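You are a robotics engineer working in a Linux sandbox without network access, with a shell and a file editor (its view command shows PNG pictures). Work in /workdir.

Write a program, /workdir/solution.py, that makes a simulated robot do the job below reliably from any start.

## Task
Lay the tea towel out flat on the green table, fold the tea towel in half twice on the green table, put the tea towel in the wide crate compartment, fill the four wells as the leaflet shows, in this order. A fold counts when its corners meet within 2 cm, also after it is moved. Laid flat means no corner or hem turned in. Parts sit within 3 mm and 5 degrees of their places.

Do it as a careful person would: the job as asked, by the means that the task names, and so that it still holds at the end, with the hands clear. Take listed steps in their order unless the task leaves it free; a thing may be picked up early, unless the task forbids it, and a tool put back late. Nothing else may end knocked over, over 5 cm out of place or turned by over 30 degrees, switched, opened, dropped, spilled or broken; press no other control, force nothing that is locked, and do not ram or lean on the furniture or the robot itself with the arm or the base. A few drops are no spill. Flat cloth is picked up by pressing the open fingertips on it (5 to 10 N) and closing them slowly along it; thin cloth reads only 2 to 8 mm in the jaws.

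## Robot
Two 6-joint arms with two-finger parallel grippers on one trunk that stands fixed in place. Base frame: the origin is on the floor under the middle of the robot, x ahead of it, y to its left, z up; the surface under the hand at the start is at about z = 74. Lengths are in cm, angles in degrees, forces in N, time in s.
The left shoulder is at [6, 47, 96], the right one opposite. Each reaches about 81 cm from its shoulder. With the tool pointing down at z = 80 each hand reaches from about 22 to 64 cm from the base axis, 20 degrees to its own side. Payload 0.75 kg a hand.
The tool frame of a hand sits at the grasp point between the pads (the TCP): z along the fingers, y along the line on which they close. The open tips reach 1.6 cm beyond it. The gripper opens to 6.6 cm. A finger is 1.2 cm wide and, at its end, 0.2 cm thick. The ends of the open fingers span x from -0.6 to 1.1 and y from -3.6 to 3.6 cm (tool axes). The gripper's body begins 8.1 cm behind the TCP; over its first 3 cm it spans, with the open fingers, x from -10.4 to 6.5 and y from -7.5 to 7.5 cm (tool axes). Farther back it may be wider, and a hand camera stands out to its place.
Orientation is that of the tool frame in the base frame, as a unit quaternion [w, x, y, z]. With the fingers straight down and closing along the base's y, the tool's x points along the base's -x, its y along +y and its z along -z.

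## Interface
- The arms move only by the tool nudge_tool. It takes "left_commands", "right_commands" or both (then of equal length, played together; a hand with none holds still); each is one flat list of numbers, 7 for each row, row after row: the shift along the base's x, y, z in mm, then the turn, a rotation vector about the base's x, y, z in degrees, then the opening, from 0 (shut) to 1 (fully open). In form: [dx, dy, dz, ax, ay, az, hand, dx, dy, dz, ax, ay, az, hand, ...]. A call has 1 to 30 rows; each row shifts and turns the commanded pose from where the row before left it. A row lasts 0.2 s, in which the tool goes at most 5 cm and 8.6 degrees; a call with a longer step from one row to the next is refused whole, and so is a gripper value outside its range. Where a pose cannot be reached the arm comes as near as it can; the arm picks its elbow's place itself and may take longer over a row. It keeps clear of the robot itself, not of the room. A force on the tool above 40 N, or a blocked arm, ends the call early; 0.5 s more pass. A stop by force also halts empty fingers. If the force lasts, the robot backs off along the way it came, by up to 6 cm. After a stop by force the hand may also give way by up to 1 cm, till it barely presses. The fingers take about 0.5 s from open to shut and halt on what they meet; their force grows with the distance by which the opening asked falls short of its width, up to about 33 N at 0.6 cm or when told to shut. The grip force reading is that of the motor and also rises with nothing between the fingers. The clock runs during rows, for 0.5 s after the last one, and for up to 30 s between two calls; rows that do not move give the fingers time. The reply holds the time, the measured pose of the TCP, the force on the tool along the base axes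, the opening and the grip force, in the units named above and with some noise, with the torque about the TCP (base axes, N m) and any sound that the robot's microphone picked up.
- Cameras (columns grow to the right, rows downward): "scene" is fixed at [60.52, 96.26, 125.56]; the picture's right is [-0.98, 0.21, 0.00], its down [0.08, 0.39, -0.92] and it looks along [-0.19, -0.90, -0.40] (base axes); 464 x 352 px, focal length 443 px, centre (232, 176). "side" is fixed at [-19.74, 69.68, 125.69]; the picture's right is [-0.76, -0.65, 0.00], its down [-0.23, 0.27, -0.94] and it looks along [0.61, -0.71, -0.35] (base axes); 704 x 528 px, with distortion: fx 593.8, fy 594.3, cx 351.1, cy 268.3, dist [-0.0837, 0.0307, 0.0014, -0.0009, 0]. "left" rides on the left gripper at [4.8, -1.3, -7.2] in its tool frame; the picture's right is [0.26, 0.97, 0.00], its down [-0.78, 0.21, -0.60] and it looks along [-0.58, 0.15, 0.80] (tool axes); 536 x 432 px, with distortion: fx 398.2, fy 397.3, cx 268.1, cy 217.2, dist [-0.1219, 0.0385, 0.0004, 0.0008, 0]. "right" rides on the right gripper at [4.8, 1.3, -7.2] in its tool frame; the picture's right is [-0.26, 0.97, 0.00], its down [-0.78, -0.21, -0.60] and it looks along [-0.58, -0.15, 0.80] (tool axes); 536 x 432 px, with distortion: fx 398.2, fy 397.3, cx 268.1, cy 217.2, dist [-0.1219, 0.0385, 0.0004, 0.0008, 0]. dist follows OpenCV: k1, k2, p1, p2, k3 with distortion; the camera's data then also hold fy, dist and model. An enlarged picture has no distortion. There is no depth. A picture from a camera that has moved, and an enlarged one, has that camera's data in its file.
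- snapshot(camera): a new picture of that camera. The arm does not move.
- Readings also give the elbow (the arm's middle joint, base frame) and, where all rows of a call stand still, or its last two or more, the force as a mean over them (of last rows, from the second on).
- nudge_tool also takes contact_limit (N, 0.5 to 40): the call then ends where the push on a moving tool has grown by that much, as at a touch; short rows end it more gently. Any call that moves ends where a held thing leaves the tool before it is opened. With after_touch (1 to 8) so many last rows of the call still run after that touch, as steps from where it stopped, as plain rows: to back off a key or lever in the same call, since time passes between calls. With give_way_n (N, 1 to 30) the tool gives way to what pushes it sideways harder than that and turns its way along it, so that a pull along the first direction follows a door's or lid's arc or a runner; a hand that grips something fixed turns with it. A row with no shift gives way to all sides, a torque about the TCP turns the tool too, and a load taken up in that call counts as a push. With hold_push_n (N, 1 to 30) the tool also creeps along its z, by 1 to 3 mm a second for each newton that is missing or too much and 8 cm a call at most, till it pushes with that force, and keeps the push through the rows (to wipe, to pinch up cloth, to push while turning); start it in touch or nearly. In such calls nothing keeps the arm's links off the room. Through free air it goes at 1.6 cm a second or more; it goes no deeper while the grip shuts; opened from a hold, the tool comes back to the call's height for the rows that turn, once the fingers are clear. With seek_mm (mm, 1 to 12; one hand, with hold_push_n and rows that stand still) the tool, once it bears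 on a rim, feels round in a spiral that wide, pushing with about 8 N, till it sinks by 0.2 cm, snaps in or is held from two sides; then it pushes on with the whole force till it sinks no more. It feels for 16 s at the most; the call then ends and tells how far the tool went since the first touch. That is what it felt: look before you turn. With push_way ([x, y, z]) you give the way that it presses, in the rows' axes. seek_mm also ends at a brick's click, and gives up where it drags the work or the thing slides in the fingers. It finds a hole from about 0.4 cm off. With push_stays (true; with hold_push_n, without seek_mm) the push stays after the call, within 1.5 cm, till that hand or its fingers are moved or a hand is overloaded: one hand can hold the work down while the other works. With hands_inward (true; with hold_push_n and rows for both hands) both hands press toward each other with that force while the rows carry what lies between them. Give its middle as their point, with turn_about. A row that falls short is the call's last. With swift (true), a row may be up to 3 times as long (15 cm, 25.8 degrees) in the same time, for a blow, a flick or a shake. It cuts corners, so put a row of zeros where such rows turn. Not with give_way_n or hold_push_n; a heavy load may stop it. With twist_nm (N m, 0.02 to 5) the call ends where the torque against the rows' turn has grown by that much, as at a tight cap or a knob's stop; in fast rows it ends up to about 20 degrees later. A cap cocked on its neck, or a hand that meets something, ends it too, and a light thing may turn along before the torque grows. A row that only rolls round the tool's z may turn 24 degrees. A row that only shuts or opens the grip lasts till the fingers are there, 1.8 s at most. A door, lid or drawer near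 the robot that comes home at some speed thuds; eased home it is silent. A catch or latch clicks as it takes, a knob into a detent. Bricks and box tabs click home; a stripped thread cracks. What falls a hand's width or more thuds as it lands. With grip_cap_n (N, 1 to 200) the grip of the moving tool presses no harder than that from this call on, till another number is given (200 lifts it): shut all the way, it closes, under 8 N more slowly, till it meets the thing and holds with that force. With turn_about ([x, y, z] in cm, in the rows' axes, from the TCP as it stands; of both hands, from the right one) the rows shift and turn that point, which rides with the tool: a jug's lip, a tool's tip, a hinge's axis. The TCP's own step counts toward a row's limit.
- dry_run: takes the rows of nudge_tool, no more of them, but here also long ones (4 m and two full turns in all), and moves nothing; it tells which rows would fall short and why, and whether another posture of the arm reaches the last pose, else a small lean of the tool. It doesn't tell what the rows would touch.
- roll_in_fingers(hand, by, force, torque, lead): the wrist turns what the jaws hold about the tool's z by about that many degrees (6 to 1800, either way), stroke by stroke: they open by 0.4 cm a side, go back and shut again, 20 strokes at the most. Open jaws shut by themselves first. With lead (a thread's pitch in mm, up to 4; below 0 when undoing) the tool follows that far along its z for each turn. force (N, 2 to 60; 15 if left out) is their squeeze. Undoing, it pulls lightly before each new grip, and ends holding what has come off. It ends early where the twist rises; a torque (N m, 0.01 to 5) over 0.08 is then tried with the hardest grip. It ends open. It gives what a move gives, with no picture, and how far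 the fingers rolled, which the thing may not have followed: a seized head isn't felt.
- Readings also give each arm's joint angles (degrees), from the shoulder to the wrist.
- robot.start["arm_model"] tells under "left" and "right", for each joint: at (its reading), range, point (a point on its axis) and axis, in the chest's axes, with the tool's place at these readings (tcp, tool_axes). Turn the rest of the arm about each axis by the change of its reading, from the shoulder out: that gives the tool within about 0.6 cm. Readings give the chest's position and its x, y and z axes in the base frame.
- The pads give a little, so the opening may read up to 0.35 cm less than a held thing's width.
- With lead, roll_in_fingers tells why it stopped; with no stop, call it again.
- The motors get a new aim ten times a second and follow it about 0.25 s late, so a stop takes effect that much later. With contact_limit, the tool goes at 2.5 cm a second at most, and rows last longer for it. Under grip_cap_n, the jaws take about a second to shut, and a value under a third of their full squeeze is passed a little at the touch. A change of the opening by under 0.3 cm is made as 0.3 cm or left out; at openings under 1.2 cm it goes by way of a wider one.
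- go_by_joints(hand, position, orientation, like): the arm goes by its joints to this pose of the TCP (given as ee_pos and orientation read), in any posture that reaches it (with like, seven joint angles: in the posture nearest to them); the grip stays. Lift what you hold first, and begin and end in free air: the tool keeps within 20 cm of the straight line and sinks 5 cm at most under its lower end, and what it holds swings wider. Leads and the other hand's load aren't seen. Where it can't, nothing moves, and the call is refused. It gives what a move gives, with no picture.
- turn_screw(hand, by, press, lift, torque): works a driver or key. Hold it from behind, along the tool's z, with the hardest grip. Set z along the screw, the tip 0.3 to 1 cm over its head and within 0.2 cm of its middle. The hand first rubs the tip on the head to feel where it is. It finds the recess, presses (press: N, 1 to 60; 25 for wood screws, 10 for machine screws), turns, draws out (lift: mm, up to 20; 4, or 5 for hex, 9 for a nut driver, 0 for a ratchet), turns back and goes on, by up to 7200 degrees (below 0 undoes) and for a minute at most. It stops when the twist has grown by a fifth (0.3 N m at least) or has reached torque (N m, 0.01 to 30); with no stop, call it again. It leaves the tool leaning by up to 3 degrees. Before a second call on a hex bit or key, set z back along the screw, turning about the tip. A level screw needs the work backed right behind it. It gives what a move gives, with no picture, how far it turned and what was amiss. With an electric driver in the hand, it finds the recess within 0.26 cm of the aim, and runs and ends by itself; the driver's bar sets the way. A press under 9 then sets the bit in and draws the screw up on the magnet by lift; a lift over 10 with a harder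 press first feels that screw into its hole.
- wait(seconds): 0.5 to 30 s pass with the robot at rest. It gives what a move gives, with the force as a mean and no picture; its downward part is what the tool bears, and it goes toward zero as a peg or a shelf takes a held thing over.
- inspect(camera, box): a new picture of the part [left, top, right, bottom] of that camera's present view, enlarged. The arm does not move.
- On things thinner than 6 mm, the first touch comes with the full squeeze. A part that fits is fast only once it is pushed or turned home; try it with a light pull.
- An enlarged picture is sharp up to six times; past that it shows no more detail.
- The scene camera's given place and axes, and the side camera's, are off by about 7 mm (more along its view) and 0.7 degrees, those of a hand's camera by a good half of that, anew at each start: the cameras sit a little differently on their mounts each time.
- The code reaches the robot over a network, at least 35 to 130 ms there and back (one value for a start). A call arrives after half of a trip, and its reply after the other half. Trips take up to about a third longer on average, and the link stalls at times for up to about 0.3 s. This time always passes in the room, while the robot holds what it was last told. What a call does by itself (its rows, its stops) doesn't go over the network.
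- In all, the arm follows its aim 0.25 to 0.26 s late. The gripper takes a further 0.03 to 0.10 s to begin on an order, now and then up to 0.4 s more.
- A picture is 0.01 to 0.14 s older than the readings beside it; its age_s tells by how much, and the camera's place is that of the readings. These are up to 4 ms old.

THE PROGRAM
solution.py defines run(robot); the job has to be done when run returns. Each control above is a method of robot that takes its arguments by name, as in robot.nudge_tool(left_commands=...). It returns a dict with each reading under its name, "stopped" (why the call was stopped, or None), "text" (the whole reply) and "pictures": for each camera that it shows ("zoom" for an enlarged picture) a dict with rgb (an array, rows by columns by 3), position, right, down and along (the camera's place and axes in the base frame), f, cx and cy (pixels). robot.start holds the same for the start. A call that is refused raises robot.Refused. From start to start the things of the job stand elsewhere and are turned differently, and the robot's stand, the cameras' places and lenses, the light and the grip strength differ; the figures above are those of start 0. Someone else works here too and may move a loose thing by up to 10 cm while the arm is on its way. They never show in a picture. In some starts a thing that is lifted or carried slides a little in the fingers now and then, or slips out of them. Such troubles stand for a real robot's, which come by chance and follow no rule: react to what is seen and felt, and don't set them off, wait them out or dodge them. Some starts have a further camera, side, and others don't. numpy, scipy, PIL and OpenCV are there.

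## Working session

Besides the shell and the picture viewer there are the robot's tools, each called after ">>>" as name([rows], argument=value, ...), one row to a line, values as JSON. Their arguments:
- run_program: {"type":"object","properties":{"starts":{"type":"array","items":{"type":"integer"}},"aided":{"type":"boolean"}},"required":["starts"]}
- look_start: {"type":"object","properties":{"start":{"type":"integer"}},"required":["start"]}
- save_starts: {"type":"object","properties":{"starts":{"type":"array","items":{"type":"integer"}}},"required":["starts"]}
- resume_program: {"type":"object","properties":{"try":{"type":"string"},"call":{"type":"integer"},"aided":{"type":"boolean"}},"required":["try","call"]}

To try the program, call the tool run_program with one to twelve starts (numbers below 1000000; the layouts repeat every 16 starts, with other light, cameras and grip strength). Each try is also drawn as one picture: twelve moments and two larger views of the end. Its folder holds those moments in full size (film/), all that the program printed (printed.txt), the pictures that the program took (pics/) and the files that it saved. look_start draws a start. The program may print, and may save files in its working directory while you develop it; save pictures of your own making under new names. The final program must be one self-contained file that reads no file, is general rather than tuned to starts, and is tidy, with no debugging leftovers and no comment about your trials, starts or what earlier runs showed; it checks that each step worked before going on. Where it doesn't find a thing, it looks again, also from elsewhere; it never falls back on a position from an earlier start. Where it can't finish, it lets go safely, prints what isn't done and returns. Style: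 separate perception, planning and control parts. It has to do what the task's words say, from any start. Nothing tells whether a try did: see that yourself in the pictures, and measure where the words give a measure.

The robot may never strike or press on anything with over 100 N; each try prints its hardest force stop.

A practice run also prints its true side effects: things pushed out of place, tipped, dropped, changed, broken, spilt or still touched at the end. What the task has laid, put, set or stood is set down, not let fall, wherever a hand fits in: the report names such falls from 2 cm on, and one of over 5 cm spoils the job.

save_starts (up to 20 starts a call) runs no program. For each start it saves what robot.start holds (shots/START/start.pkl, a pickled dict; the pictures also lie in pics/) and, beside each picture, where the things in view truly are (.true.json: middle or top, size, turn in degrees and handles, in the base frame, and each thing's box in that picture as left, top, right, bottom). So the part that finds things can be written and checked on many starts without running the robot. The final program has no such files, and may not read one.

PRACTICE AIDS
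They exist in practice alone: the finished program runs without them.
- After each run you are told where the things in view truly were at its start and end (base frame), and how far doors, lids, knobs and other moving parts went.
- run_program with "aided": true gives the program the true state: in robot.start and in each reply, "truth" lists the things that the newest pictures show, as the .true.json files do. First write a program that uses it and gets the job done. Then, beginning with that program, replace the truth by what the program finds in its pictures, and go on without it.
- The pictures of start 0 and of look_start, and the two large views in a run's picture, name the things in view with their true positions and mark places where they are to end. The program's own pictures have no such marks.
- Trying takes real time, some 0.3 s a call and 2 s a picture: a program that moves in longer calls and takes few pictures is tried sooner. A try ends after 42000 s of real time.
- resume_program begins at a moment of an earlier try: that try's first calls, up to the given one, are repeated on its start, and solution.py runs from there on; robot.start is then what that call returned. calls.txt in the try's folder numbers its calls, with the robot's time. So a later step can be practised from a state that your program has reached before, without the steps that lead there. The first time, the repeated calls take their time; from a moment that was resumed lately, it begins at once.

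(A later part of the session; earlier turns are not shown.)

```bash
cd /workdir; cat src/c_things.py
```

```text
# ======================================================================================
# Perception: table, crate, leaflet and items
# ======================================================================================

class TopView:
    """A grid on a level plane, and what the views show at each of its cells."""

    def __init__(self, views, low, high, cell, z=TABLE_Z + 0.1):
        self.low, self.cell = np.asarray(low, float), cell
        self.xy = np.dstack(np.meshgrid(*(np.arange(a, b, cell) for a, b in zip(low, high)), indexing="ij"))
        self.points = at_height(self.xy, z)
        self.pixels = {view: view.project(self.points) for view in views}

    def count(self, colour, others=()):
        """In how many of the views each cell has that colour."""
        return sum(np.round(view.share(colour, uv, others)) for view, uv in self.pixels.items())

    @cached_property
    def bare(self):
        return self.count("table") > 0

    def at(self, mask, xy):
        return ndimage.map_coordinates(mask.astype(np.uint8), ((xy - self.low) / self.cell).T, order=0, mode="nearest") > 0

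    def best(self, scores):
        return self.xy[np.unravel_index(scores.argmax(), scores.shape)]

    def outside(self, blocks, margin):
        return np.all([block.distance(self.points) > margin for block in blocks], axis=0)

    def patch(self, mask, weight=1.0):
        """The connected part of a mask that weighs most, without its whiskers."""
        radius = max(1, round(0.3 / self.cell))
        labels, count = ndimage.label(grown(shrunk(mask, radius), radius + 1) & mask)
        if count == 0:
            raise Failure("a thing is not in sight")
        return labels == 1 + np.argmax(ndimage.sum(mask * weight, labels, range(1, count + 1)))


def box_points(x, y, z):
    return np.array(list(itertools.product((-x / 2, x / 2), (-y / 2, y / 2), (-z / 2, z / 2))))


def ring_points(*rings):
    return np.array([[*along(angle) * radius, z] for radius, z in rings for angle in range(0, 360, 15)])


class Solid:
    """A thing of known shape, made of convex parts, that is placed by its outline against the table."""

    def __init__(self, *parts):
        self.parts, self.points = parts, np.vstack(parts)

    def resting(self, xy, yaw, tilt=np.eye(3)):
        return Pose(at_height(xy, TABLE_Z - (self.points @ tilt[2]).min()), rot(2, yaw) @ tilt)

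    def misses(self, pose, view, rim):
        """How many pixels the rim points lie outside the outline."""
        gaps = []
        for part in self.parts:
            local = (pose.p + part @ pose.R.T - view.camera.p) @ view.camera.R
            hull = cv2.convexHull((local[:, :2] / np.maximum(local[:, 2:], 1.0)).astype(np.float32))[:, 0].astype(float)
            normals = -across(unit(np.roll(hull, -1, 0) - hull))
            gaps.append((rim @ normals.T - (hull * normals).sum(1)).max(1))
        return np.min(gaps, axis=0) * view.focal[0] - 0.8

    def fit(self, views, pose, play=2.0):
        """Shift a pose by up to about play, and turn it about the vertical, to fit the views."""
        def moved(x):
            return Pose(pose.p + [x[0], x[1], 0], rot(2, x[2] * 10) @ pose.R)

        def residuals(x):
            return np.concatenate([self.misses(moved(x), view, rim) for view, rim in rims.items()]), 0.3

        x = np.zeros(3)
        for reach in (play, play / 2, play / 4, 0.25, 0.15):
            bands = {view: max(3.0, reach * view.focal[0] / norm(pose.p - view.camera.p)) for view in views}
            rims = {view: view.rim[abs(self.misses(moved(x), view, view.rim)) < band][::2] for view, band in bands.items()}
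            for _ in range(2):
                x = robust_step(residuals, x, np.mean(list(bands.values())) / 3, np.array([play, play, 4.0]))[0]
        return moved(x)

    def silhouette(self, pose, view):
        mask = np.zeros(view.rgb.shape[:2], np.uint8)
        for part in self.parts:
            uv = view.project(pose.p + part @ pose.R.T)
            cv2.fillConvexPoly(mask, cv2.convexHull(np.round(uv).astype(np.int32)), 1)
        return mask > 0

    def agreement(self, views, pose):
        """The share of the visible outline that has table outside it, less that with table inside."""
        outer, inner = [], []
        for view in views:
            mask, table = self.silhouette(pose, view), view.mask("table")
            play = max(2, round(0.2 * view.focal[0] / norm(pose.p - view.camera.p)))
            outer.append(table[grown(mask, play + 2) & ~grown(mask, play) & ~view.fingers])
            inner.append(table[shrunk(mask, play) & ~shrunk(mask, play + 2) & ~view.fingers])
        outer, inner = np.concatenate(outer), np.concatenate(inner)
        return outer.sum() / (len(outer) + 20) - 2 * inner.sum() / (len(inner) + 1)


class Item(Solid):
    """A thing for a well: its colour, its well in the crate's axes, and where below its top it is held."""

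    def __init__(self, name, colour, well, hold, *parts):
        super().__init__(*parts)
        self.name, self.colour, self.well, self.hold = name, colour, np.array(well), hold
        self.size = np.ptp(self.points, axis=0)
        self.round = len(self.points) > 8

    def coloured(self, views, pose):
        """How many pixels within the outline have the item's colour, per view."""
        return np.array([view.mask(self.colour)[self.silhouette(pose, view)].sum() for view in views])

    def contour(self, view, pose):
        """Points of the body that lie on its outline, and the outline's outward directions in the picture."""
        rows = []
        for part in self.parts:
            uv = view.project(pose.p + part @ pose.R.T)
            ring = cv2.convexHull(uv.astype(np.float32), returnPoints=False)[:, 0]
            for i, j in zip(ring, np.roll(ring, -1)):
                count = int(norm(uv[j] - uv[i]) / 5) + 1
                rows += [[*(part[i] + (part[j] - part[i]) * (k + 0.5) / count), *-across(unit(uv[j] - uv[i]))] for k in range(count)]
        return np.hsplit(np.array(rows), [3])

    def fit_held(self, view, pose, tool):
        """The pose in the fingers of the camera's own hand that puts the outline on the picture's edges."""
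        (points, normals), pivot = self.contour(view, pose), tip_of(tool)

        def moved(x):
            turn = turn_matrix(tool.R[:, 1] * x[3])
            return Pose(pivot + turn @ (pose.p - pivot) + tool.R @ x[:3], turn @ pose.R)

        best, spread = np.zeros(4), np.array([0.6, 0.2, 0.7, 7.0])
        steps = np.array(list(itertools.product(*(np.linspace(-1, 1, count) for count in (7, 3, 5, 5)))))
        for share, gap in ((1, 4), (0.45, 2.5), (0.2, 1.5), (0.1, 1)):
            options = best + steps * spread * share
            contrasts = view.contrast(np.array([p + points @ R.T for p, R in map(moved, options)]), normals * gap)
            best = options[np.argmax(contrasts - 0.02 * norm(options / spread) ** 2)]
        return moved(best)

    def stands_at(self, view, pose):
        """Whether the outline of the item's upper part fits the picture's edges best at this pose, and has its colour."""
        points, normals = self.contour(view, pose)
        upper = points[:, 2] > WELL_DEPTH + 0.6 - self.size[2] / 2
        shifts = at_height(list(itertools.product(np.arange(-2.1, 2.2, 0.15), repeat=2)), 0.0)
        contrasts = view.contrast(pose.p + shifts[:, None] + points[upper] @ pose.R.T, normals[upper] * 2.5)
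        return norm(shifts[contrasts.argmax()]) < 0.7 and self.coloured([view], pose)[0] > 100

    def top_first(self, views, pose):
        """The pose, turned end for end if the gold lid is seen at its foot."""
        if self.colour != "gold":
            return pose
        lid = Solid(self.points[self.points[:, 2] > 0], self.points[self.points[:, 2] > 0] * [1, 1, 0.5])
        poses = pose, Pose(pose.p, pose.R @ rot(0, 180))
        return max(poses, key=lambda p: sum(view.mask("gold")[lid.silhouette(p, view)].sum() for view in views))

    def guess(self, views, xy, tilt, yaws):
        """The resting pose near a place that covers most of the item's colour and least of the table."""
        shifts = at_height(list(itertools.product(np.arange(-4, 4.1, 0.4), repeat=2)), 0.0)
        points = np.vstack([self.points[::1 + 2 * self.round] * share for share in (0.85, 0.6, 0.3)])
        options = []
        for pose in (self.resting(xy, yaw, tilt) for yaw in yaws):
            placed = pose.p + points @ pose.R.T + shifts[:, None]
            scores = sum(view.share(self.colour, uv) - 3 * view.share("table", uv)
                         for view in views for uv in [view.project(placed)]).sum(1)
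            scores = ndimage.uniform_filter(scores.reshape(21, 21), 2).ravel()
            options.append((scores.max(), Pose(pose.p + shifts[scores.argmax()], pose.R)))
        return [pose for _, pose in sorted(options, key=lambda option: -option[0])[:3]]

    def identify(self, views, xy):
        """The best pose near a place, standing or else lying, and its agreement with the views."""
        half_turn = range(0, 180, 20)
        postures = [(np.eye(3), [0] if self.round else half_turn),
                    (rot(0, 90), range(0, 360, 20) if len(self.parts) > 1 else half_turn)]
        postures += [] if self.round else [(rot(1, 90), half_turn)]
        best = (-math.inf, None)
        for tilt, yaws in postures:
            for pose in self.guess(views, xy, tilt, yaws) if best[0] < 0.85 else []:
                pose = self.fit(views, pose, 1.0)
                best = max(best, (self.agreement(views, pose) - 0.05 * (tilt[2, 2] < 1), pose), key=lambda b: b[0])
        return best

    def find(self, views, others, near, radius):
        """The item's pose within a radius of a place, or None if no pose agrees enough with the views."""
        tops = [TopView(views, np.subtract(near[:2], radius), np.add(near[:2], radius), 0.5, TABLE_Z + z)
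                for z in (0.8, 3.0, 5.2)]
        votes = sum(top.count(self.colour, others) * ~top.bare for top in tops)
        votes = ndimage.gaussian_filter(votes, 2) * (ndimage.uniform_filter(tops[0].bare.astype(float), 25) > 0.2)
        for _ in range(4):
            xy = tops[0].best(votes)
            counts = self.coloured(views, self.resting(xy, 0))
            best = [views[i] for i in np.argsort(-counts)[:4] if counts[i] > 20]
            score, pose = self.identify(best, xy) if best and votes.max() > 0.1 else (0, None)
            if score > 0.45:
                return self.top_first(best, pose)
            votes[norm(tops[0].xy - xy) < 5] = 0
        return None


# In the order of the leaflet's steps.
ITEMS = [
    Item("candle tin", "gold", (9.6, -10.55), 1.9, ring_points((2.69, -2.8), (2.75, 2.8))),
    Item("wax melt bar", "lilac", (2.55, -10.55), 2.6, box_points(5.0, 1.8, 7.5)),
    Item("matchbox", "blue", (-3.5, -10.55), 1.8, box_points(3.6, 1.5, 5.6)),
    Item("oil bottle", "amber", (-9.75, -10.55), 3.9, ring_points((1.6, -3.8), (1.6, 1.0), (0.9, 1.9)),
         ring_points((1.0, 1.8), (1.0, 3.8))),
]
CRATE_SIZE = np.array([28.0, 28.8, 3.6])
CRATE_FLOOR_Z, WELL_DEPTH, CHAMFER = TABLE_Z + 0.5, 2.25, 0.15
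COMPARTMENT, COMPARTMENT_SIZE = np.array([0.0, 3.5]), np.array([26.6, 20.4])
CRATE = Solid(box_points(*CRATE_SIZE))
LEAFLET_SIZE = np.array([19.3, 42.0, 27.6])
LEAFLET = Solid(np.array([(x, y, z) for x, z in ((-9.65, -13.8), (9.65, -13.8), (0.0, 13.8)) for y in (-21, 21)]))


def find_left_edge(top):
    """The y at which the table ends on the left."""
    table = grown(shrunk(top.bare, 2), 2)
    rows = table[(top.xy[:, 0, 0] > 22) & (top.xy[:, 0, 0] < 60) & table.any(1)]
    if len(rows) == 0:
        raise Failure("the table's edge is not in sight")
    return float(np.percentile(top.xy[0, -1, 1] - rows[:, ::-1].argmax(1) * top.cell, 65))


def find_near_edge(top):
    """The x at which the table begins."""
    table = top.patch(top.bare)
    return float(np.percentile(top.xy[0, 0, 0] + table[:, table.any(0)].argmax(0) * top.cell, 30))


def find_crate(views, top):
    """The crate's pose; its wells lie along the side to the right."""
    wood = ndimage.uniform_filter(((top.count("wood") > 1) & ~top.bare).astype(float), CRATE_SIZE[:2] // top.cell)
    return refit_crate(views, CRATE.resting(top.best(wood), 0), 3.0)


def refit_crate(views, pose, play):
    views = [view for view in views if view.mask("wood").mean() > 0.08]
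    if views:
        pose = CRATE.fit(views, pose, play)
        if CRATE.agreement(views, pose) > 0.3:
            return pose
    raise Failure("the crate is not in sight")


def in_crate(crate, xy):
    """A place that is given in the crate's axes."""
    return crate.p[:2] + crate.R[:2, :2] @ xy


def well_rim(item):
    """Points on the inner rim of an item's well in the crate's axes, and their outward directions."""
    half = item.size[1::-1] / 2 + 0.04
    if item.round:
        outward = np.array([along(angle) for angle in range(0, 360, 12)])
        points = outward * half
    else:
        outward = np.repeat([along(angle) for angle in range(0, 360, 90)], 8, axis=0)
        points = (outward + across(outward) * np.tile(np.linspace(-0.75, 0.75, 8), 4)[:, None]) * half
    return np.c_[at_height(points + item.well, CRATE_SIZE[2] / 2 - CHAMFER), at_height(outward, 0.0)]


def align_wells(view, crate, items):
    """Fit the crate to its outline, then to the rims of these items' empty wells; also gives the share of the rims that fits."""
    for play in (2.0, 1.5):
        crate = CRATE.fit([view], CRATE.resting(crate.p, heading(crate.R[:, 0])), play)
    points, outward = np.hsplit(np.vstack([well_rim(item) for item in items]), 2)
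    shade = np.log(view.smooth.sum(2) + 20)

    def pixels(shift, ways):
        local = points[:, None] + outward[:, None] * np.reshape(ways, (-1, 1))
        return view.project(crate.p + shift + local @ crate.R.T).astype(np.float32)

    def in_sight(uv):
        return view.inside(uv).all(1) & ~cv2.remap(view.fingers.astype(np.uint8), uv, None, cv2.INTER_NEAREST).any(1)

    def contrast(shift):
        uv = pixels(shift, [-0.2, 0.2])
        return np.clip(np.diff(cv2.remap(shade, uv, None, cv2.INTER_LINEAR))[in_sight(uv)], -0.1, 0.1).sum()

    def residuals(shift):
        return ((pixels(shift, 0)[:, 0] - found) * normals).sum(1), clear / 3

    shift = max(at_height(list(itertools.product(np.arange(-1.4, 1.5, 0.2), repeat=2)), 0.0), key=contrast)
    for reach in (0.45, 0.3, 0.15):
        uv = pixels(shift, np.linspace(-reach, reach, 31))
        profile = cv2.remap(shade, uv, None, cv2.INTER_LINEAR)
        rise = profile[:, 4:] - profile[:, :-4]
        clear = in_sight(uv) & (rise.max(1) > 0.1 * reach)
        found, normals = uv[np.arange(len(uv)), rise.argmax(1) + 2], unit(uv[:, -1] - uv[:, 0])
        for _ in range(3):
            shift = robust_step(residuals, shift, 6 * reach, np.array([1.0, 1.0, 0.3]))[0]
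    return Pose(crate.p + shift, crate.R), np.sum(clear & (abs(residuals(shift)[0]) < 1.5)) / max(25, in_sight(uv).sum())


def towel_in_crate(views, crate):
    """The area of cloth within the crate's wide compartment, and that on its walls."""
    centre = in_crate(crate, COMPARTMENT)
    areas = []
    for z, inner, outer in ((CRATE_FLOOR_Z + 1.0, -99, 0.0), (TABLE_Z + CRATE_SIZE[2], 0.1, 0.7)):
        top = TopView(views, centre - 17, centre + 17, 0.2, z)
        beyond = (abs((top.xy - centre) @ crate.R[:2, :2]) - COMPARTMENT_SIZE / 2).max(-1)
        cloth = (top.count("cloth") > 0) & (top.count("wood") == 0) & ~top.bare
        areas.append((cloth & (beyond > inner) & (beyond < outer)).sum() * top.cell ** 2)
    return areas


def find_leaflet(views, top, crate):
    """The pose of the leaflet's stand, which is behind the crate."""
    x, y = top.xy[..., 0], top.xy[..., 1]
    paper = ~top.bare & (top.count("cloth") > 0) & (x > crate.p[0] + 14.5) & (x < crate.p[0] + 36) & (y < crate.p[1] + 40)
    cells = top.xy[top.patch(paper & (y > crate.p[1] - 27))]
    guess = np.percentile(cells[:, 0], 5) + LEAFLET_SIZE[0] / 2, np.percentile(cells[:, 1], 98) - LEAFLET_SIZE[1] / 2
    return LEAFLET.fit(views, LEAFLET.resting(guess, 0), 5.0)
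```

```bash
cd /workdir; cat src/h_job.py | head -420
```

```text
# ======================================================================================
# The job
# ======================================================================================

class Scene:
    """What is known of the things on the table, and the looks that keep it up to date."""

    def __init__(self, rig):
        self.rig = rig
        self.crate = self.leaflet = self.layout = self.towel = self.towel_centre = None
        self.places, self.confirmed, self.empty_wells = {}, set(), list(ITEMS)

    def things(self, but=None):
        things = [(CRATE, self.crate), (LEAFLET, self.leaflet), *self.places.items()]
        return [(solid, pose) for solid, pose in things if pose is not None and solid is not but]

    def blocks(self, but=None):
        return [STAND, *itertools.starmap(block_of, self.things(but))]

    def note(self, item, pose):
        self.places[item] = pose
        self.confirmed.discard(item)
        self.rig.blocks = self.blocks()

    def note_crate(self, pose):
        self.crate = pose
        self.rig.blocks = self.blocks()

    def place_of(self, item):
        if self.places[item] is None:
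            self.find_item(item)
        return self.places[item]

    def look(self, spots, distance):
        """A picture from each hand that is given a spot to look at."""
        self.rig.travel(plan_looks(self.rig.arms, spots, distance, self.rig.blocks), {h: JAW_SPAN for h in spots})
        return [self.rig.look(h) for h in spots]

    def look_at(self, spot, distance):
        return self.look({"left" if spot[1] > 0 else "right": spot}, distance)

    def look_around(self):
        return [view for x, y in ((32, 34), (58, 32), (58, 10), (32, 10))
                for view in self.look({"left": (x, y), "right": (x, y - 40)}, 44)]

    def survey(self):
        """Look over the table, calibrate the arms on the pictures, and find everything."""
        rig, views = self.rig, []
        for poses in survey_poses():
            rig.travel(poses, {h: JAW_SPAN for h in HANDS})
            views += [rig.look(h) for h in HANDS]
        if calibrate_by_features(rig.arms, Matches(views)) < 0.5:
            raise Failure("the hand cameras' pictures do not fit together")
        for hand in HANDS:
            rig.resync(hand)
        top = TopView(views, (15, -90), (92, 62), 0.3)
        self.crate = find_crate(views, top)
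        self.leaflet = find_leaflet(views, top, self.crate)
        self.layout = Layout(find_near_edge(top), find_left_edge(top), self.crate)
        for item in ITEMS:
            self.note(item, self.spot_item(item, views))
        self.towel_centre = self.outline(views[:12]).centre

    def spot_item(self, item, views):
        return item.find(views, self.things(), (53, -11), (36, 74))

    def find_item(self, item, near=None):
        """Look for an item around a place, and failing that everywhere."""
        before, pose = self.places[item], None
        self.note(item, None)
        if near is not None:
            views = self.look_at(near, 34) + self.look_at(near + [0, 5, 0], 42)
            pose = item.find(views, self.things(), near, 18)
        pose = pose or self.spot_item(item, self.look_around())
        if pose is None:
            raise Failure(f"the {item.name} is not in sight")
        self.note(item, pose)
        if before and norm(pose.p - before.p) < 0.8:
            self.confirmed.add(item)

    def look_into_well(self, item, distance):
        well = at_height(in_crate(self.crate, item.well), TABLE_Z + CRATE_SIZE[2])
        self.rig.travel({"right": viewing_pose("right", well, distance, tool_axes(90))}, {"right": JAW_SPAN})
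        return self.rig.look("right")

    def see_well(self, item):
        """Find the empty wells exactly, from just above this item's; failing that, look for the crate first."""
        for distance in (20, 26, 23):
            crate, share = align_wells(self.look_into_well(item, distance), self.crate, self.empty_wells)
            if share > 0.6:
                self.note_crate(crate)
                return
            views = [view for shift in ((0, 0), (-4, -8), (4, 8)) for view in self.look({"right": self.crate.p[:2] + shift}, 44)]
            self.note_crate(find_crate(views, TopView(views, self.crate.p[:2] - 28, self.crate.p[:2] + 28, 0.3)))
        raise Failure(f"the well for the {item.name} is not in sight")

    def outline(self, views):
        low, high = np.array([self.layout.near_edge + 0.8, -50]), np.array([78, self.layout.left_edge - 1.5])
        return Towel(views, low, high, self.blocks())

    def see_towel(self, views):
        """The towel's outline from these views, and from more where they miss some of it."""
        try:
            towel = self.outline(views)
        except Failure:
            views = self.look_around()
            towel = self.outline(views)
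        for distance in (36, 44, 30):
            if towel.unseen() is not None:
                views = views + self.look_at(towel.unseen(), distance)
                towel = self.outline(views)
        self.towel, self.towel_centre = towel, towel.centre
        return towel

    def see_heap(self):
        return self.see_towel(self.look({h: self.towel_centre + [0, 4 * SIDE[h]] for h in HANDS}, 42))

    def see_spread(self, *xs):
        """The towel where it has been laid, from above both its ends."""
        rounds = [{h: (x + self.layout.shift, self.layout.towel_y + 19 * SIDE[h]) for h in HANDS} for x in xs]
        return self.see_towel([view for spots in rounds for view in self.look(spots, 34)])

    def see_packet(self, spot):
        """The length of the twice folded towel, which lies near a spot."""
        packet = self.see_towel(self.look({"left": spot}, 36))
        if not packet.measures(TOWEL_LENGTH / 2, TOWEL_WIDTH / 2, 3.0):
            raise Failure("the towel does not lie evenly folded")
        return float(np.clip(packet.quad.lengths.mean(), 22.2, 23.6))

    def see_overhang(self, length):
        """The table's left edge and the folded towel of that length, where it has been slid there."""
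        x, edge = self.layout.lane_x, self.layout.left_edge
        spots = {"left": (x, edge - 3), "right": (x, edge - 37)} if length > TOWEL_WIDTH else {"left": (x, edge - 8)}
        views = self.look(spots, 32)
        self.layout.left_edge = find_left_edge(TopView(views[:1], (x - 16, edge - 6), (x + 16, edge + 6), 0.1))
        self.see_towel(views)

    def see_packed(self):
        """Whether the towel lies folded within the walls of the crate's wide compartment."""
        views = [view for x in (-4, 5) for view in self.look({"left": in_crate(self.crate, COMPARTMENT + [x, 0])}, 36)]
        inside, on_walls = towel_in_crate(views, refit_crate(views, self.crate, 1.0))
        return 250 < inside < 440 and on_walls < 4


class TowelWork:
    """Flattens the towel, folds it twice and lays it in the crate."""

    # How far beyond the laid towel's middle and how high the hands are, row by row, while they cast it flat.
    CAST = [(16.6, 27.5), (12.2, 25.5), (8.6, 22.3), (5.6, 18.6), (2.6, 14.9), (-0.4, 12.2)]
    # How far ahead and how high they are while they brush its hanging halves onto the table.
    BRUSH = [(0, 15.4), (3, 14.3), (10, 12.8), (15, 10), (22.5, 2.8), (24, 1.2)]
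    # How true the outline and the first fold have to be, try by try.
    FLAT_TOLERANCES = [0.85] * 6 + [1.1] * 3 + [1.4] * 3
    FOLD_TOLERANCES = [1.4, 1.5, 1.7, 2.0]
    OVERHANG = 3.3
    # How far inside the lower end, along the strip and across it, the upper end is laid; and its gap to the crate's near wall.
    LANDING = 0.7, 0.6
    WALL_GAP = 3.0
    # How far toward the corners and how skew the twice folded towel is held.
    PACKET_HOLD = 2.0, 20.0

    def __init__(self, rig, scene):
        self.rig, self.scene, self.arms = rig, scene, rig.arms
        self.stripe = self.held_side = None

    # ---- laying it flat

    def flatten(self):
        """Work on the towel till it is seen to lie flat; a corner that stays turned in after a second cast is creased."""
        towel, turned_in, self.held_side = self.scene.see_heap(), None, None
        for tolerance in self.FLAT_TOLERANCES:
            if towel.measures(TOWEL_LENGTH, TOWEL_WIDTH, tolerance):
                return
            before, turned_in = turned_in, towel.turned_in_side()
            try:
                towel = self.open_crease(towel, turned_in) if turned_in and turned_in == before else self.spread(towel)
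            except Failure:
                self.rig.set_down_cloth()
                towel = self.scene.see_heap()
        raise Failure("the towel does not lie flat")

    def spread(self, towel):
        """Hang the towel by a hem and lay it out, or prepare for that; returns the towel as it then lies."""
        hem, pull = self.choose_hem(towel)
        pinches = plan_hem_pinches(self.arms, hem, self.rig.blocks)
        if pinches and (hem.long or hem.side > 0):
            self.lay_out(self.take_long_hem(hem, pinches), hem.side)
            return self.scene.see_spread(56, 33)
        if pinches:
            self.trail(hem, pinches)
        else:
            self.pull_nearer(towel, pull)
        self.rig.set_down_cloth()
        return self.scene.see_heap()

    def choose_hem(self, towel):
        """The hem to hang the towel by, and the pull that would bring it within easy reach."""
        near_edge = self.scene.layout.near_edge
        if self.stripe and towel.measures(TOWEL_LENGTH, TOWEL_WIDTH / 2, 2.6):
            hem = towel.upper_hem(self.stripe)
            return hem, plan_pull(self.arms, towel, hem, near_edge)
        return plan_hem(self.arms, towel, self.held_side, near_edge)

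    def pull_nearer(self, towel, pull):
        hand, poses = plan_towel_slide(self.arms, towel, pull)
        self.rig.skid(hand, poses, 4.5, 4, 7)
        self.scene.towel_centre = towel.centre + (poses[-1].p - poses[0].p)[:2]

    @staticmethod
    def aim_by_hem(view, pinch):
        """How far out a pinch has to shift to have its margin of cloth."""
        margin = distance_to_table(view, pinch.crest, pinch.out)
        if margin == 0:
            raise Failure("the towel is not where it was")
        return 0.0 if margin is None else np.clip(margin - pinch.margin, -1.5, 1.5)

    def take_long_hem(self, hem, pinches):
        """Get both hands onto the corners of a long hem, starting from this hem."""
        if hem.long:
            self.rig.pinch(pinches, self.aim_by_hem)
        else:
            self.trail(hem, pinches)
            pinches["right"] = self.take_trailing_corner()
        length = min(hem.length + 1, TOWEL_LENGTH + 0.3) if hem.long else TOWEL_LENGTH
        return Sheet(pinches, length - sum(k.insets[0] for k in pinches.values()), 90)

    def trail(self, hem, pinches):
        """Hang the towel by a short hem and trail the other onto the table; the left hand keeps its corner."""
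        rig, (x, y), (left, right) = self.rig, self.scene.layout.hanging, (pinches[h] for h in HANDS)
        rig.pinch(pinches, self.aim_by_hem)
        span = min(hem.length + 1, TOWEL_WIDTH) - 0.5 - left.insets[1] - right.insets[1]
        sheet, top = Sheet(pinches, span, 180, left.insets[0] - right.insets[0]), TOWEL_LENGTH - right.insets[0] + 3
        rig.carry(pinches, sheet.hoisted(rig.tips(), x, y, top), 18, calm=True)
        rig.carry(pinches, [sheet.at(x, y + 7, top - 5.5), sheet.at(x, 6, top - 6.5 + y)], 14, calm=True)
        self.scene.towel_centre = np.array([x - 3, y + 18])
        rig.jaws({"right": JAW_SPAN})
        rig.move({"left": [left.carried(np.array([x - 12, max(10, y + 22), 96])), left.carried(np.array([x - 12, y + 35, 87]))],
                  "right": [right.carried(np.array([x + 11, -6, 106])), self.trailing_view(34)]}, 20, by_joints=True)

    def trailing_view(self, distance):
        return viewing_pose("right", at_height(self.scene.layout.hanging + [-8, 3], TABLE_Z), distance, tool_axes(45))

    def take_trailing_corner(self):
        corner = other_way(self.scene.outline([self.rig.look("right")]).outermost(-135))
        pinch = cheapest(ridge_pinches(self.arms["right"], corner, 0.0, 0, 90, self.rig.blocks), "pinch the towel's corner")
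        self.rig.pinch({"right": pinch}, self.aim_by_hem)
        return pinch

    def cast(self, sheet, side, x):
        """Hang the towel by a long hem and cast it onto the table about x, its free hem to that side.

        Returns the points on the table where the hands are to leave it.
        """
        rig, more = self.rig, 5.5 - np.mean([k.insets[1] for k in sheet.pinches.values()])
        x, y, self.held_side = x + self.scene.layout.shift, self.scene.layout.towel_y, side
        rig.carry(sheet.pinches, sheet.hoisted(rig.tips(), x + side * 10.2, y, 29.7 + more)
                  + [sheet.at(x + side * 21.2, y, 28.5 + more)], 16, calm=True)
        rig.carry(sheet.pinches, [sheet.at(x + side * beyond, y, height + more) for beyond, height in self.CAST])
        rig.carry(sheet.pinches, [sheet.at(x - side * (9.8 + more), y, 4.0)], 12)
        return {h: point[:2] for h, (point, _) in sheet.at(x - side * (9.5 + more), y, 0).items()}

    def lay_out(self, sheet, side):
        """Cast the towel and open its pinched corners out."""
        spots, draws = self.cast(sheet, side, 43.3), {h: np.array([-1.9 * side, 0.5 * SIDE[h]]) for h in HANDS}
        self.rig.unpinch({h: k.undone_at(spots[h], draws[h]) for h, k in sheet.pinches.items()}, draws, 1.0)

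    def smooth_corner(self, towel, side):
        """Wipe the more turned-in corner of the hem on that side outward; returns the towel as it then lies."""
        corners = towel.long_hem(side).corners
        hand = max(HANDS, key=lambda h: norm(towel.points - corners[h].p).min())
        self.rig.smooth(hand, plan_smoothing(self.arms, hand, corners[hand]))
        return self.scene.see_spread(56, 33)

    def open_crease(self, towel, side):
        """Smooth a creased corner open; if it lies underneath, turn the towel over first."""
        rig, towel = self.rig, self.smooth_corner(towel, side)
        hem = towel.long_hem(-side)
        pinches = towel.turned_in_side() == side and plan_hem_pinches(self.arms, hem, rig.blocks)
        if not pinches:
            return towel
        spots = self.cast(self.take_long_hem(hem, pinches), side, 41.0)
        rig.carry(pinches, [{h: (at_height(spots[h] - [side, 0], TABLE_Z + 1.5), k.turn) for h, k in pinches.items()}], 8)
        rig.let_go(pinches, 1.5)
        return self.smooth_corner(self.scene.see_spread(56, 33), -side)

    # ---- folding

    def fold(self):
        """Fold the flat towel twice; where a fold turns out uneven, lay it flat and begin anew."""
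        for tries, tolerance in enumerate(self.FOLD_TOLERANCES):
            if tries:
                self.flatten()
            try:
                self.fold_lengthwise(tolerance)
                self.fold_across()
                return
            except Failure:
                self.rig.set_down_cloth()
        raise Failure("the towel's folds are not even")

    def aim_by_stripe(self, view, pinch):
        """How far out a pinch has to shift to have its crest on the towel's middle line."""
        distance = distance_to_stripe([view], pinch.crest, pinch.out)
        if distance is None:
            raise Failure("the towel is not where it was")
        return wrap(distance - self.stripe - 0.1, STRIPE_PITCH)

    def fold_lengthwise(self, tolerance):
        """Lift the towel by its middle line, so that its halves hang together, and lay it down."""
        rig, flat, x, y = self.rig, self.scene.towel.quad, 26 + self.scene.layout.shift, self.scene.layout.towel_y
        self.stripe = self.scene.towel.middle_stripe()
        pinches = {h: plan_crease_pinch(self.arms[h], flat, rig.blocks) for h in HANDS}
        rig.pinch(pinches, self.aim_by_stripe)
        sheet = Sheet(pinches, norm(pinches["left"].spot - pinches["right"].spot), 90)
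        rig.carry(pinches, sheet.hoisted(rig.tips(), *flat.centre, 17.5) + [sheet.at(x, y, 17.5)], 12, calm=True)
        rig.carry(pinches, [sheet.at(x + ahead, y, height) for ahead, height in self.BRUSH], 13)
        rig.let_go(pinches)
        strip = self.scene.see_spread(42)
        if not strip.measures(TOWEL_LENGTH, TOWEL_WIDTH / 2, 2.6) or strip.fold_mismatch(self.stripe) > tolerance:
            raise Failure("the first fold is not even")

    def slide_over_edge(self, length):
        """Slide the folded towel of that length till its left end overhangs the table; returns its corners."""
        layout = self.scene.layout
        for tolerance in (0.7, 0.7, 0.7, 1.0, 1.0, 1.0):
            quad = self.scene.towel.quad
            overhang = (quad.ends["right"] + quad.leftward * length)[1] - layout.left_edge
            if abs(overhang - self.OVERHANG) < tolerance and abs(heading(quad.leftward) - 90) < 10 * tolerance:
                return quad
            start, goal = quad.ends["right"] + quad.leftward * (length - 6), np.array([layout.lane_x, layout.left_edge + self.OVERHANG - 6])
            self.rig.skid("left", plan_skid(self.arms["left"], start, goal, (heading(quad.leftward) - 180, -90), TABLE_Z + 0.4), 5, 6)
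            self.scene.see_overhang(length)
        raise Failure("the towel cannot be slid over the table's edge")

    def take_overhang(self, length, aside=0.0, skew=0.0):
        """Scoop up all layers of the overhanging end and take them by their faces; returns the hold."""
        rig = self.rig
        for thickest in (END_THICKNESS, END_THICKNESS, JAW_SPAN):
            quad = self.slide_over_edge(length)
            reach = (self.scene.layout.left_edge + 0.5 + skew / 90 - quad.ends["right"][1]) / quad.leftward[1]
            hold = EndHold(self.arms["left"], quad.ends["right"], quad.leftward, reach, aside, skew)
            rig.travel({"left": hold.at(7, 13, -78)}, {"left": 6.2}, ease=False)
            rig.move({"left": hold.along((7, -0.3, -78), (1, -0.3, -78))}, 12)
            rig.settle(["left"], 0.2, 2)
            rig.move({"left": hold.at(0, -0.3, -78)}, 6)
            rig.jaws({"left": 2.0}, 5, {"left": hold.at(1.2, 0.5, -78)})
            rig.move({"left": hold.at(0, 0.4, -78)}, 4, ease=False)
            rig.jaws({"left": 0.0}, 3, {"left": hold.at(0, 0.3, -78)}, grip_cap_n=200)
            rig.play({"left": [rig.goal["left"]] * 2})
            if rig.holds(["left"]) and rig.opening("left") < thickest:
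                return hold
            rig.jaws({"left": 2.5})
            rig.move({"left": hold.along((7, 0, -78), (7, 13, -78))}, 10, ease=False)
            self.scene.see_overhang(length)
        raise Failure("the jaws missed the towel's end")

    def bring_end(self, poses, speed, **options):
        if not (self.rig.move({"left": poses}, speed, by_joints=True, **options) and self.rig.holds(["left"])):
            raise Failure("the towel was lost or caught on its way")

    def fold_across(self):
        """Lay the strip's left end onto its right end."""
        rig, scene = self.rig, self.scene
        length = float(np.clip(scene.towel.quad.lengths.mean(), 44.8, 46.0))
        taken = self.take_overhang(length)
        depth, draw = length - taken.depth, np.clip(8 - taken.end[1], 0, 15)
        self.bring_end(taken.along((draw * 0.3, 4, -70), (draw, 12, -55)), 10)
        lying = scene.outline(scene.look({"right": (scene.layout.lane_x, max(10, scene.layout.left_edge - 37))}, 32))
        corner = lying.outermost(-135).p
        way = unit(rig.tips()["left"][:2] - (corner + lying.outermost(-45).p) / 2)
        end = corner - across(way) * (scene.towel.quad.widths[1] / 2 - self.LANDING[1])
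        rig.travel({"right": HOME["right"]}, ease=False)
        hold = EndHold(self.arms["left"], end, way, depth + self.LANDING[0])
        self.bring_end(hold.along((28, 13.5, -25), (20, 16, -5), (11, 12.8, 15), (4, 7.5, 27)), 11)
        self.bring_end(hold.along((0.3, 3.5, 35), (-0.2, 1.0, 35)), 7)
        rig.jaws({"left": 1.6}, 3, {"left": hold.at(0.2, 1.4, 35)})
        rig.move({"left": hold.along((-depth - 1, 1.6, 25), (-depth - 3, 6, 10))}, 7, ease=False)
        scene.see_packet(end + way * TOWEL_LENGTH / 4)

    # ---- into the crate

    def turn_round(self):
        """Turn the folded towel on the table till its open end is on the left; returns its length."""
        scene, arm, spot = self.scene, self.arms["left"], self.scene.layout.turntable
        turn = 270 - heading(scene.towel.quad.leftward)
        for _ in range(5):
            before = scene.towel.quad
            yaws = heading(spot - arm.shoulder[:2]) + np.array([-0.5, 0.5]) * min(turn, 165)
            self.rig.skid("left", plan_skid(arm, before.centre, spot, yaws, TABLE_Z + 0.6), 6, 8)
            length = scene.see_packet(spot)
            turn -= (scene.towel.quad.bearing - before.bearing + 6) % 180 - 6
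            if abs(turn) < 28:
                return length
        raise Failure("the folded towel cannot be turned")

    def move_crate(self, xy):
        """Slide the crate to a place, holding it by the web between its two middle wells."""
        rig, scene = self.rig, self.scene
        for _ in range(4):
            scene.see_well(ITEMS[1])
            if norm(scene.crate.p[:2] - xy) < 1.5 and abs(heading(scene.crate.R[:, 0])) < 5:
                return
            grip, goal = web_grip(scene.crate), CRATE.resting(xy, 0)
            rig.travel(dict(HOME, right=raised(grip, 4)), {"right": WEB_WIDTH + 1.1}, ease=False)
            rig.move({"right": raised(grip, 2)}, 8)
            rig.settle(["right"], 0.1, 3)
            if rig.move({"right": grip}, 4) and rig.grip("right", WEB_WIDTH):
                rig.move({"right": web_grip(goal)}, 8, calm=True)
                scene.note_crate(moved_by(rig.pose("right"), relative(scene.crate, grip)))
                scene.note_crate(CRATE.resting(scene.crate.p, heading(scene.crate.R[:, 0])))
            rig.jaws({"right": WEB_WIDTH + 1.0}, 3)
            rig.move({"right": raised(rig.target("right"), 5)}, 6, ease=False)
        raise Failure("the crate cannot be moved")

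    def lay_in_crate(self, length):
        """Hang the folded towel by its open end, lower its closed end to the crate's far wall and lay it from there."""
        rig, crate = self.rig, self.scene.crate
        rig.travel({"right": HOME["right"]}, ease=False)
```

```bash
cd /workdir; sed -n 420,623p src/h_job.py
```

```text
        rig.travel({"right": HOME["right"]}, ease=False)
        taken = self.take_overhang(length, *self.PACKET_HOLD)
        hang, depth = taken.depth, length - taken.depth
        near_end = in_crate(crate, COMPARTMENT - [COMPARTMENT_SIZE[0] / 2 - self.WALL_GAP, 0])
        hold = EndHold(self.arms["left"], near_end, crate.R[:2, 0], depth, *self.PACKET_HOLD)
        self.bring_end(taken.along((-1, 5, -65), (-6, 13, -40), (-13, hang - 0.3, -15), (-16, hang + 6, 0)), 10)
        self.bring_end(hold.along((hang - 4.5, hang + 6.5, 0), (hang - 4.5, hang + 1.9, 0)), 10, calm=True)
        self.bring_end(hold.along((hang - 0.7, hang + 1.6, 0)), 4, calm=True)
        self.bring_end(hold.along((11, 13.5, 12), (4, 7.5, 25), (0.3, 3.5, 30), (-0.2, 1.3, 30)), 7)
        rig.jaws({"left": 2.0}, 3, {"left": hold.at(0.2, 1.7, 30)})
        rig.move({"left": hold.along((0.2 - depth, 1.8, 20), (-0.6 - depth, 5, 8), (-0.6 - depth, 11, 5))}, 6, ease=False)

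    def pack(self):
        """Bring the folded towel and the crate to the left hand, lay the one in the other, and put the crate back."""
        place = self.scene.crate.p[:2] - [0.5, 0]
        length = self.turn_round()
        self.slide_over_edge(length)
        try:
            self.move_crate(self.scene.layout.dock)
            self.lay_in_crate(length)
            packed = self.scene.see_packed()
        finally:
            self.rig.set_down_cloth()
            self.move_crate(place)
        if not packed:
            raise Failure("the towel does not lie folded inside the compartment")


class ItemWork:
    """Moves the four items: out of the towel's way, and later into their wells."""

    # Where an item is set, try by try, beside the place at which its well is seen.
    SEARCH = [(0, 0), (-0.25, 0), (0, 0), (0.3, 0), (0, 0.35), (0, -0.35)]

    def __init__(self, rig, scene):
        self.rig, self.scene = rig, scene

    def plan(self, hand, item, goals, for_well=False):
        return plan_move(self.rig.arms[hand], item, self.scene.place_of(item), goals, self.scene.blocks(item), for_well)

    # ---- one move

    def pick(self, hand, item, grip):
        """Take an item after a last look at it; returns the pose that it had."""
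        rig, pose = self.rig, self.scene.place_of(item)
        tool = moved_by(pose, grip.tool)
        hover = 2.5 + ((tip_of(tool) - pose.p - item.points @ pose.R.T) @ tool.R[:, 2]).max()
        rig.travel(dict(HOME, **{hand: drawn_back(tool, min(hover, 7.0))}), {hand: jaw_width(grip)})
        views = [rig.look(hand)]
        seen = item.fit(views, pose, 1.0)
        if item.agreement(views, seen) > 0.55 and item.coloured(views, seen)[0] > 100:
            pose = Pose(seen.p, pose.R if item.round and standing(pose) else seen.R)
        elif item not in self.scene.confirmed:
            raise Failure(f"the {item.name} is not where it was")
        tool = moved_by(pose, grip.tool)
        rig.move({hand: drawn_back(tool, hover - 1.8)}, 8)
        rig.settle([hand], 0.12, 2)
        if not (rig.move({hand: tool}, 8) and rig.grip(hand, grip.width)):
            raise Failure(f"the jaws missed the {item.name}")
        return pose

    def bring(self, hand, grip, poses, speed, **options):
        """Move a held item through tool poses."""
        if not (self.rig.move({hand: poses}, speed, **options) and self.rig.holds([hand], grip.width - 0.7)):
            raise Failure("an item was lost or caught on its way")

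    def carry(self, hand, item, grip, start, goal):
        path = plan_carry(self.rig.arms[hand], item, grip, start, goal, self.scene.blocks(item))
        if path is None:
            raise Failure(f"there is no free way for the {item.name}")
        self.bring(hand, grip, path[0], 8, ease=False)
        self.bring(hand, grip, path[1:], 16, by_joints=True)

    def tool_for(self, hand, item, grip, goal):
        """The hand's pose that puts the held item at a goal, after a look at how it sits in the fingers."""
        view, tool = self.rig.look(hand), self.rig.pose(hand)
        axes = tool.R @ grip.tool.R.T
        return moved_by(goal, relative(tool, item.fit_held(view, Pose(tool.p - axes @ grip.tool.p, axes), tool)))

    def stand(self, hand, item, grip, goal):
        self.bring(hand, grip, raised(moved_by(goal, grip.tool), 0.05), 7)

    def insert(self, hand, item, grip, goal):
        """Lower the held item into its well; where it lands on the rim, lift it and aim anew."""
        rig = self.rig

        def lag(height):
            self.bring(hand, grip, raised(tool, height), 4)
            return rig.pose(hand).p[2] - tool.p[2] - height

        for shift in self.SEARCH:
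            tool = self.tool_for(hand, item, grip, Pose(goal.p + at_height(shift, 0.0), goal.R))
            self.bring(hand, grip, raised(tool, WELL_DEPTH + 0.7), 6)
            rig.settle([hand], 0.07, 3)
            free = rig.force(hand)[2]
            if lag(WELL_DEPTH - 1.0) + (rig.force(hand)[2] - free) / 30 < 0.55 and lag(0.0) < 0.8:
                return
            self.bring(hand, grip, raised(tool, WELL_DEPTH + 0.2), 6)
            rig.seek(hand)
            if rig.pose(hand).p[2] - tool.p[2] < 0.5 and rig.holds([hand], grip.width - 0.7):
                return
            self.bring(hand, grip, raised(tool, WELL_DEPTH + 2), 6)
        raise Failure("an item does not go into its well")

    def put_back(self, hand, item, grip, start):
        rig, tool = self.rig, moved_by(start, grip.tool)
        z = max(rig.target(hand).p[2], tool.p[2] + 6.5)
        way = [Pose(at_height(pose.p, z), pose.R) for pose in (rig.target(hand), tool)]
        with contextlib.suppress(Failure):
            self.bring(hand, grip, way + [tool], 10, by_joints=True)

    def transfer(self, hand, item, grip, goal, set_down, play):
        """Take an item to a goal and open the jaws by that play; False if it had to be looked for again."""
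        rig, start, done = self.rig, None, False
        try:
            start = self.pick(hand, item, grip)
            self.carry(hand, item, grip, start, goal)
            set_down(hand, item, grip, goal)
            done = True
        except Failure:
            if start and rig.holds([hand], grip.width - 0.7):
                self.put_back(hand, item, grip, start)
        near = tip_of(rig.target(hand))
        if rig.width[hand] < 0.1:
            rig.jaws({hand: min(JAW_SPAN, grip.width + play)}, 3)
        rig.back_off(hand, item.hold + 3.0)
        if done:
            self.scene.note(item, goal)
        else:
            self.scene.find_item(item, near)
        return done

    def shift(self, item, spots, clearings):
        """Stand an item on the first spot that a hand can take it to; a lying one may go by way of a clearing."""
        pose, arms = self.scene.place_of(item), self.rig.arms
        options = [(hand, standing_at(item, spot)) for spot in spots for hand in HANDS]
        if not standing(pose):
            options += [(hand, standing_at(item, spot)) for spot in clearings for hand in HANDS]
            options += [(hand, lying_at(item, spot, pose, arms[hand].shoulder)) for spot in clearings for hand in HANDS]
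        for hand, goals in options:
            plan = self.plan(hand, item, goals)
            if plan:
                self.transfer(hand, item, *plan, self.stand, 2.0)
                return
        if standing(pose):
            raise Failure(f"there is no way to move the {item.name}")
        hand = "left" if pose.p[1] > 0 else "right"
        poses = plan_drag(arms[hand], pose, self.scene.layout.clearings[0], self.scene.blocks(item))
        self.rig.skid(hand, poses, 1.5, 4)
        self.scene.find_item(item, tip_of(poses[-1]))

    # ---- the steps

    def clear_table(self):
        """Put the items where the towel will not touch them."""
        layout, shoulder = self.scene.layout, self.rig.arms["left"].shoulder
        for _ in range(14):
            places = {item: self.scene.place_of(item) for item in ITEMS}
            in_way = [item for item, pose in places.items() if layout.room_from_towel(pose.p) < 2.8]
            if not in_way:
                return
            item = min(in_way, key=lambda item: norm(places[item].p - shoulder - [50, 0, 0]))
            others = [pose.p for other, pose in places.items() if other is not item]
            places = layout.parking_places(shoulder, others)
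            self.shift(item, places[:200:20], places[:60:20])
        raise Failure("the items cannot be put out of the towel's way")

    def fill_well(self, item):
        """Bring an item within the right hand's reach and seat it in its well."""
        scene = self.scene

        def plan():
            return standing(scene.place_of(item)) and self.plan("right", item, seated_in(item, scene.crate), True)

        for _ in range(12):
            if plan():
                scene.see_well(item)
            found = plan()
            if not found:
                self.shift(item, scene.layout.handovers, scene.layout.clearings)
            elif self.transfer("right", item, *found, self.insert, 1.0):
                if any(item.stands_at(scene.look_into_well(item, far), scene.place_of(item)) for far in (26, 33)):
                    scene.empty_wells.remove(item)
                    return
                scene.find_item(item)
        raise Failure(f"the {item.name} does not go into its well")


def run(robot):
    rig = Rig(robot)
    scene = Scene(rig)
    towel, items = TowelWork(rig, scene), ItemWork(rig, scene)
    steps = [("find the things", scene.survey), ("make room for the towel", items.clear_table),
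             ("lay the towel flat", towel.flatten), ("fold it twice", towel.fold), ("put it in the crate", towel.pack)]
    steps += [(f"put the {item.name} in its well", partial(items.fill_well, item)) for item in ITEMS]
    for done, (_, step) in enumerate(steps):
        try:
            step()
        except (Failure, robot.Refused) as trouble:
            print(f"Stopped: {trouble}. Not done: {', '.join(name for name, _ in steps[done:])}.")
            break
    with contextlib.suppress(Failure, robot.Refused):
        rig.set_down_cloth()
        rig.travel(HOME, ease=False)
```

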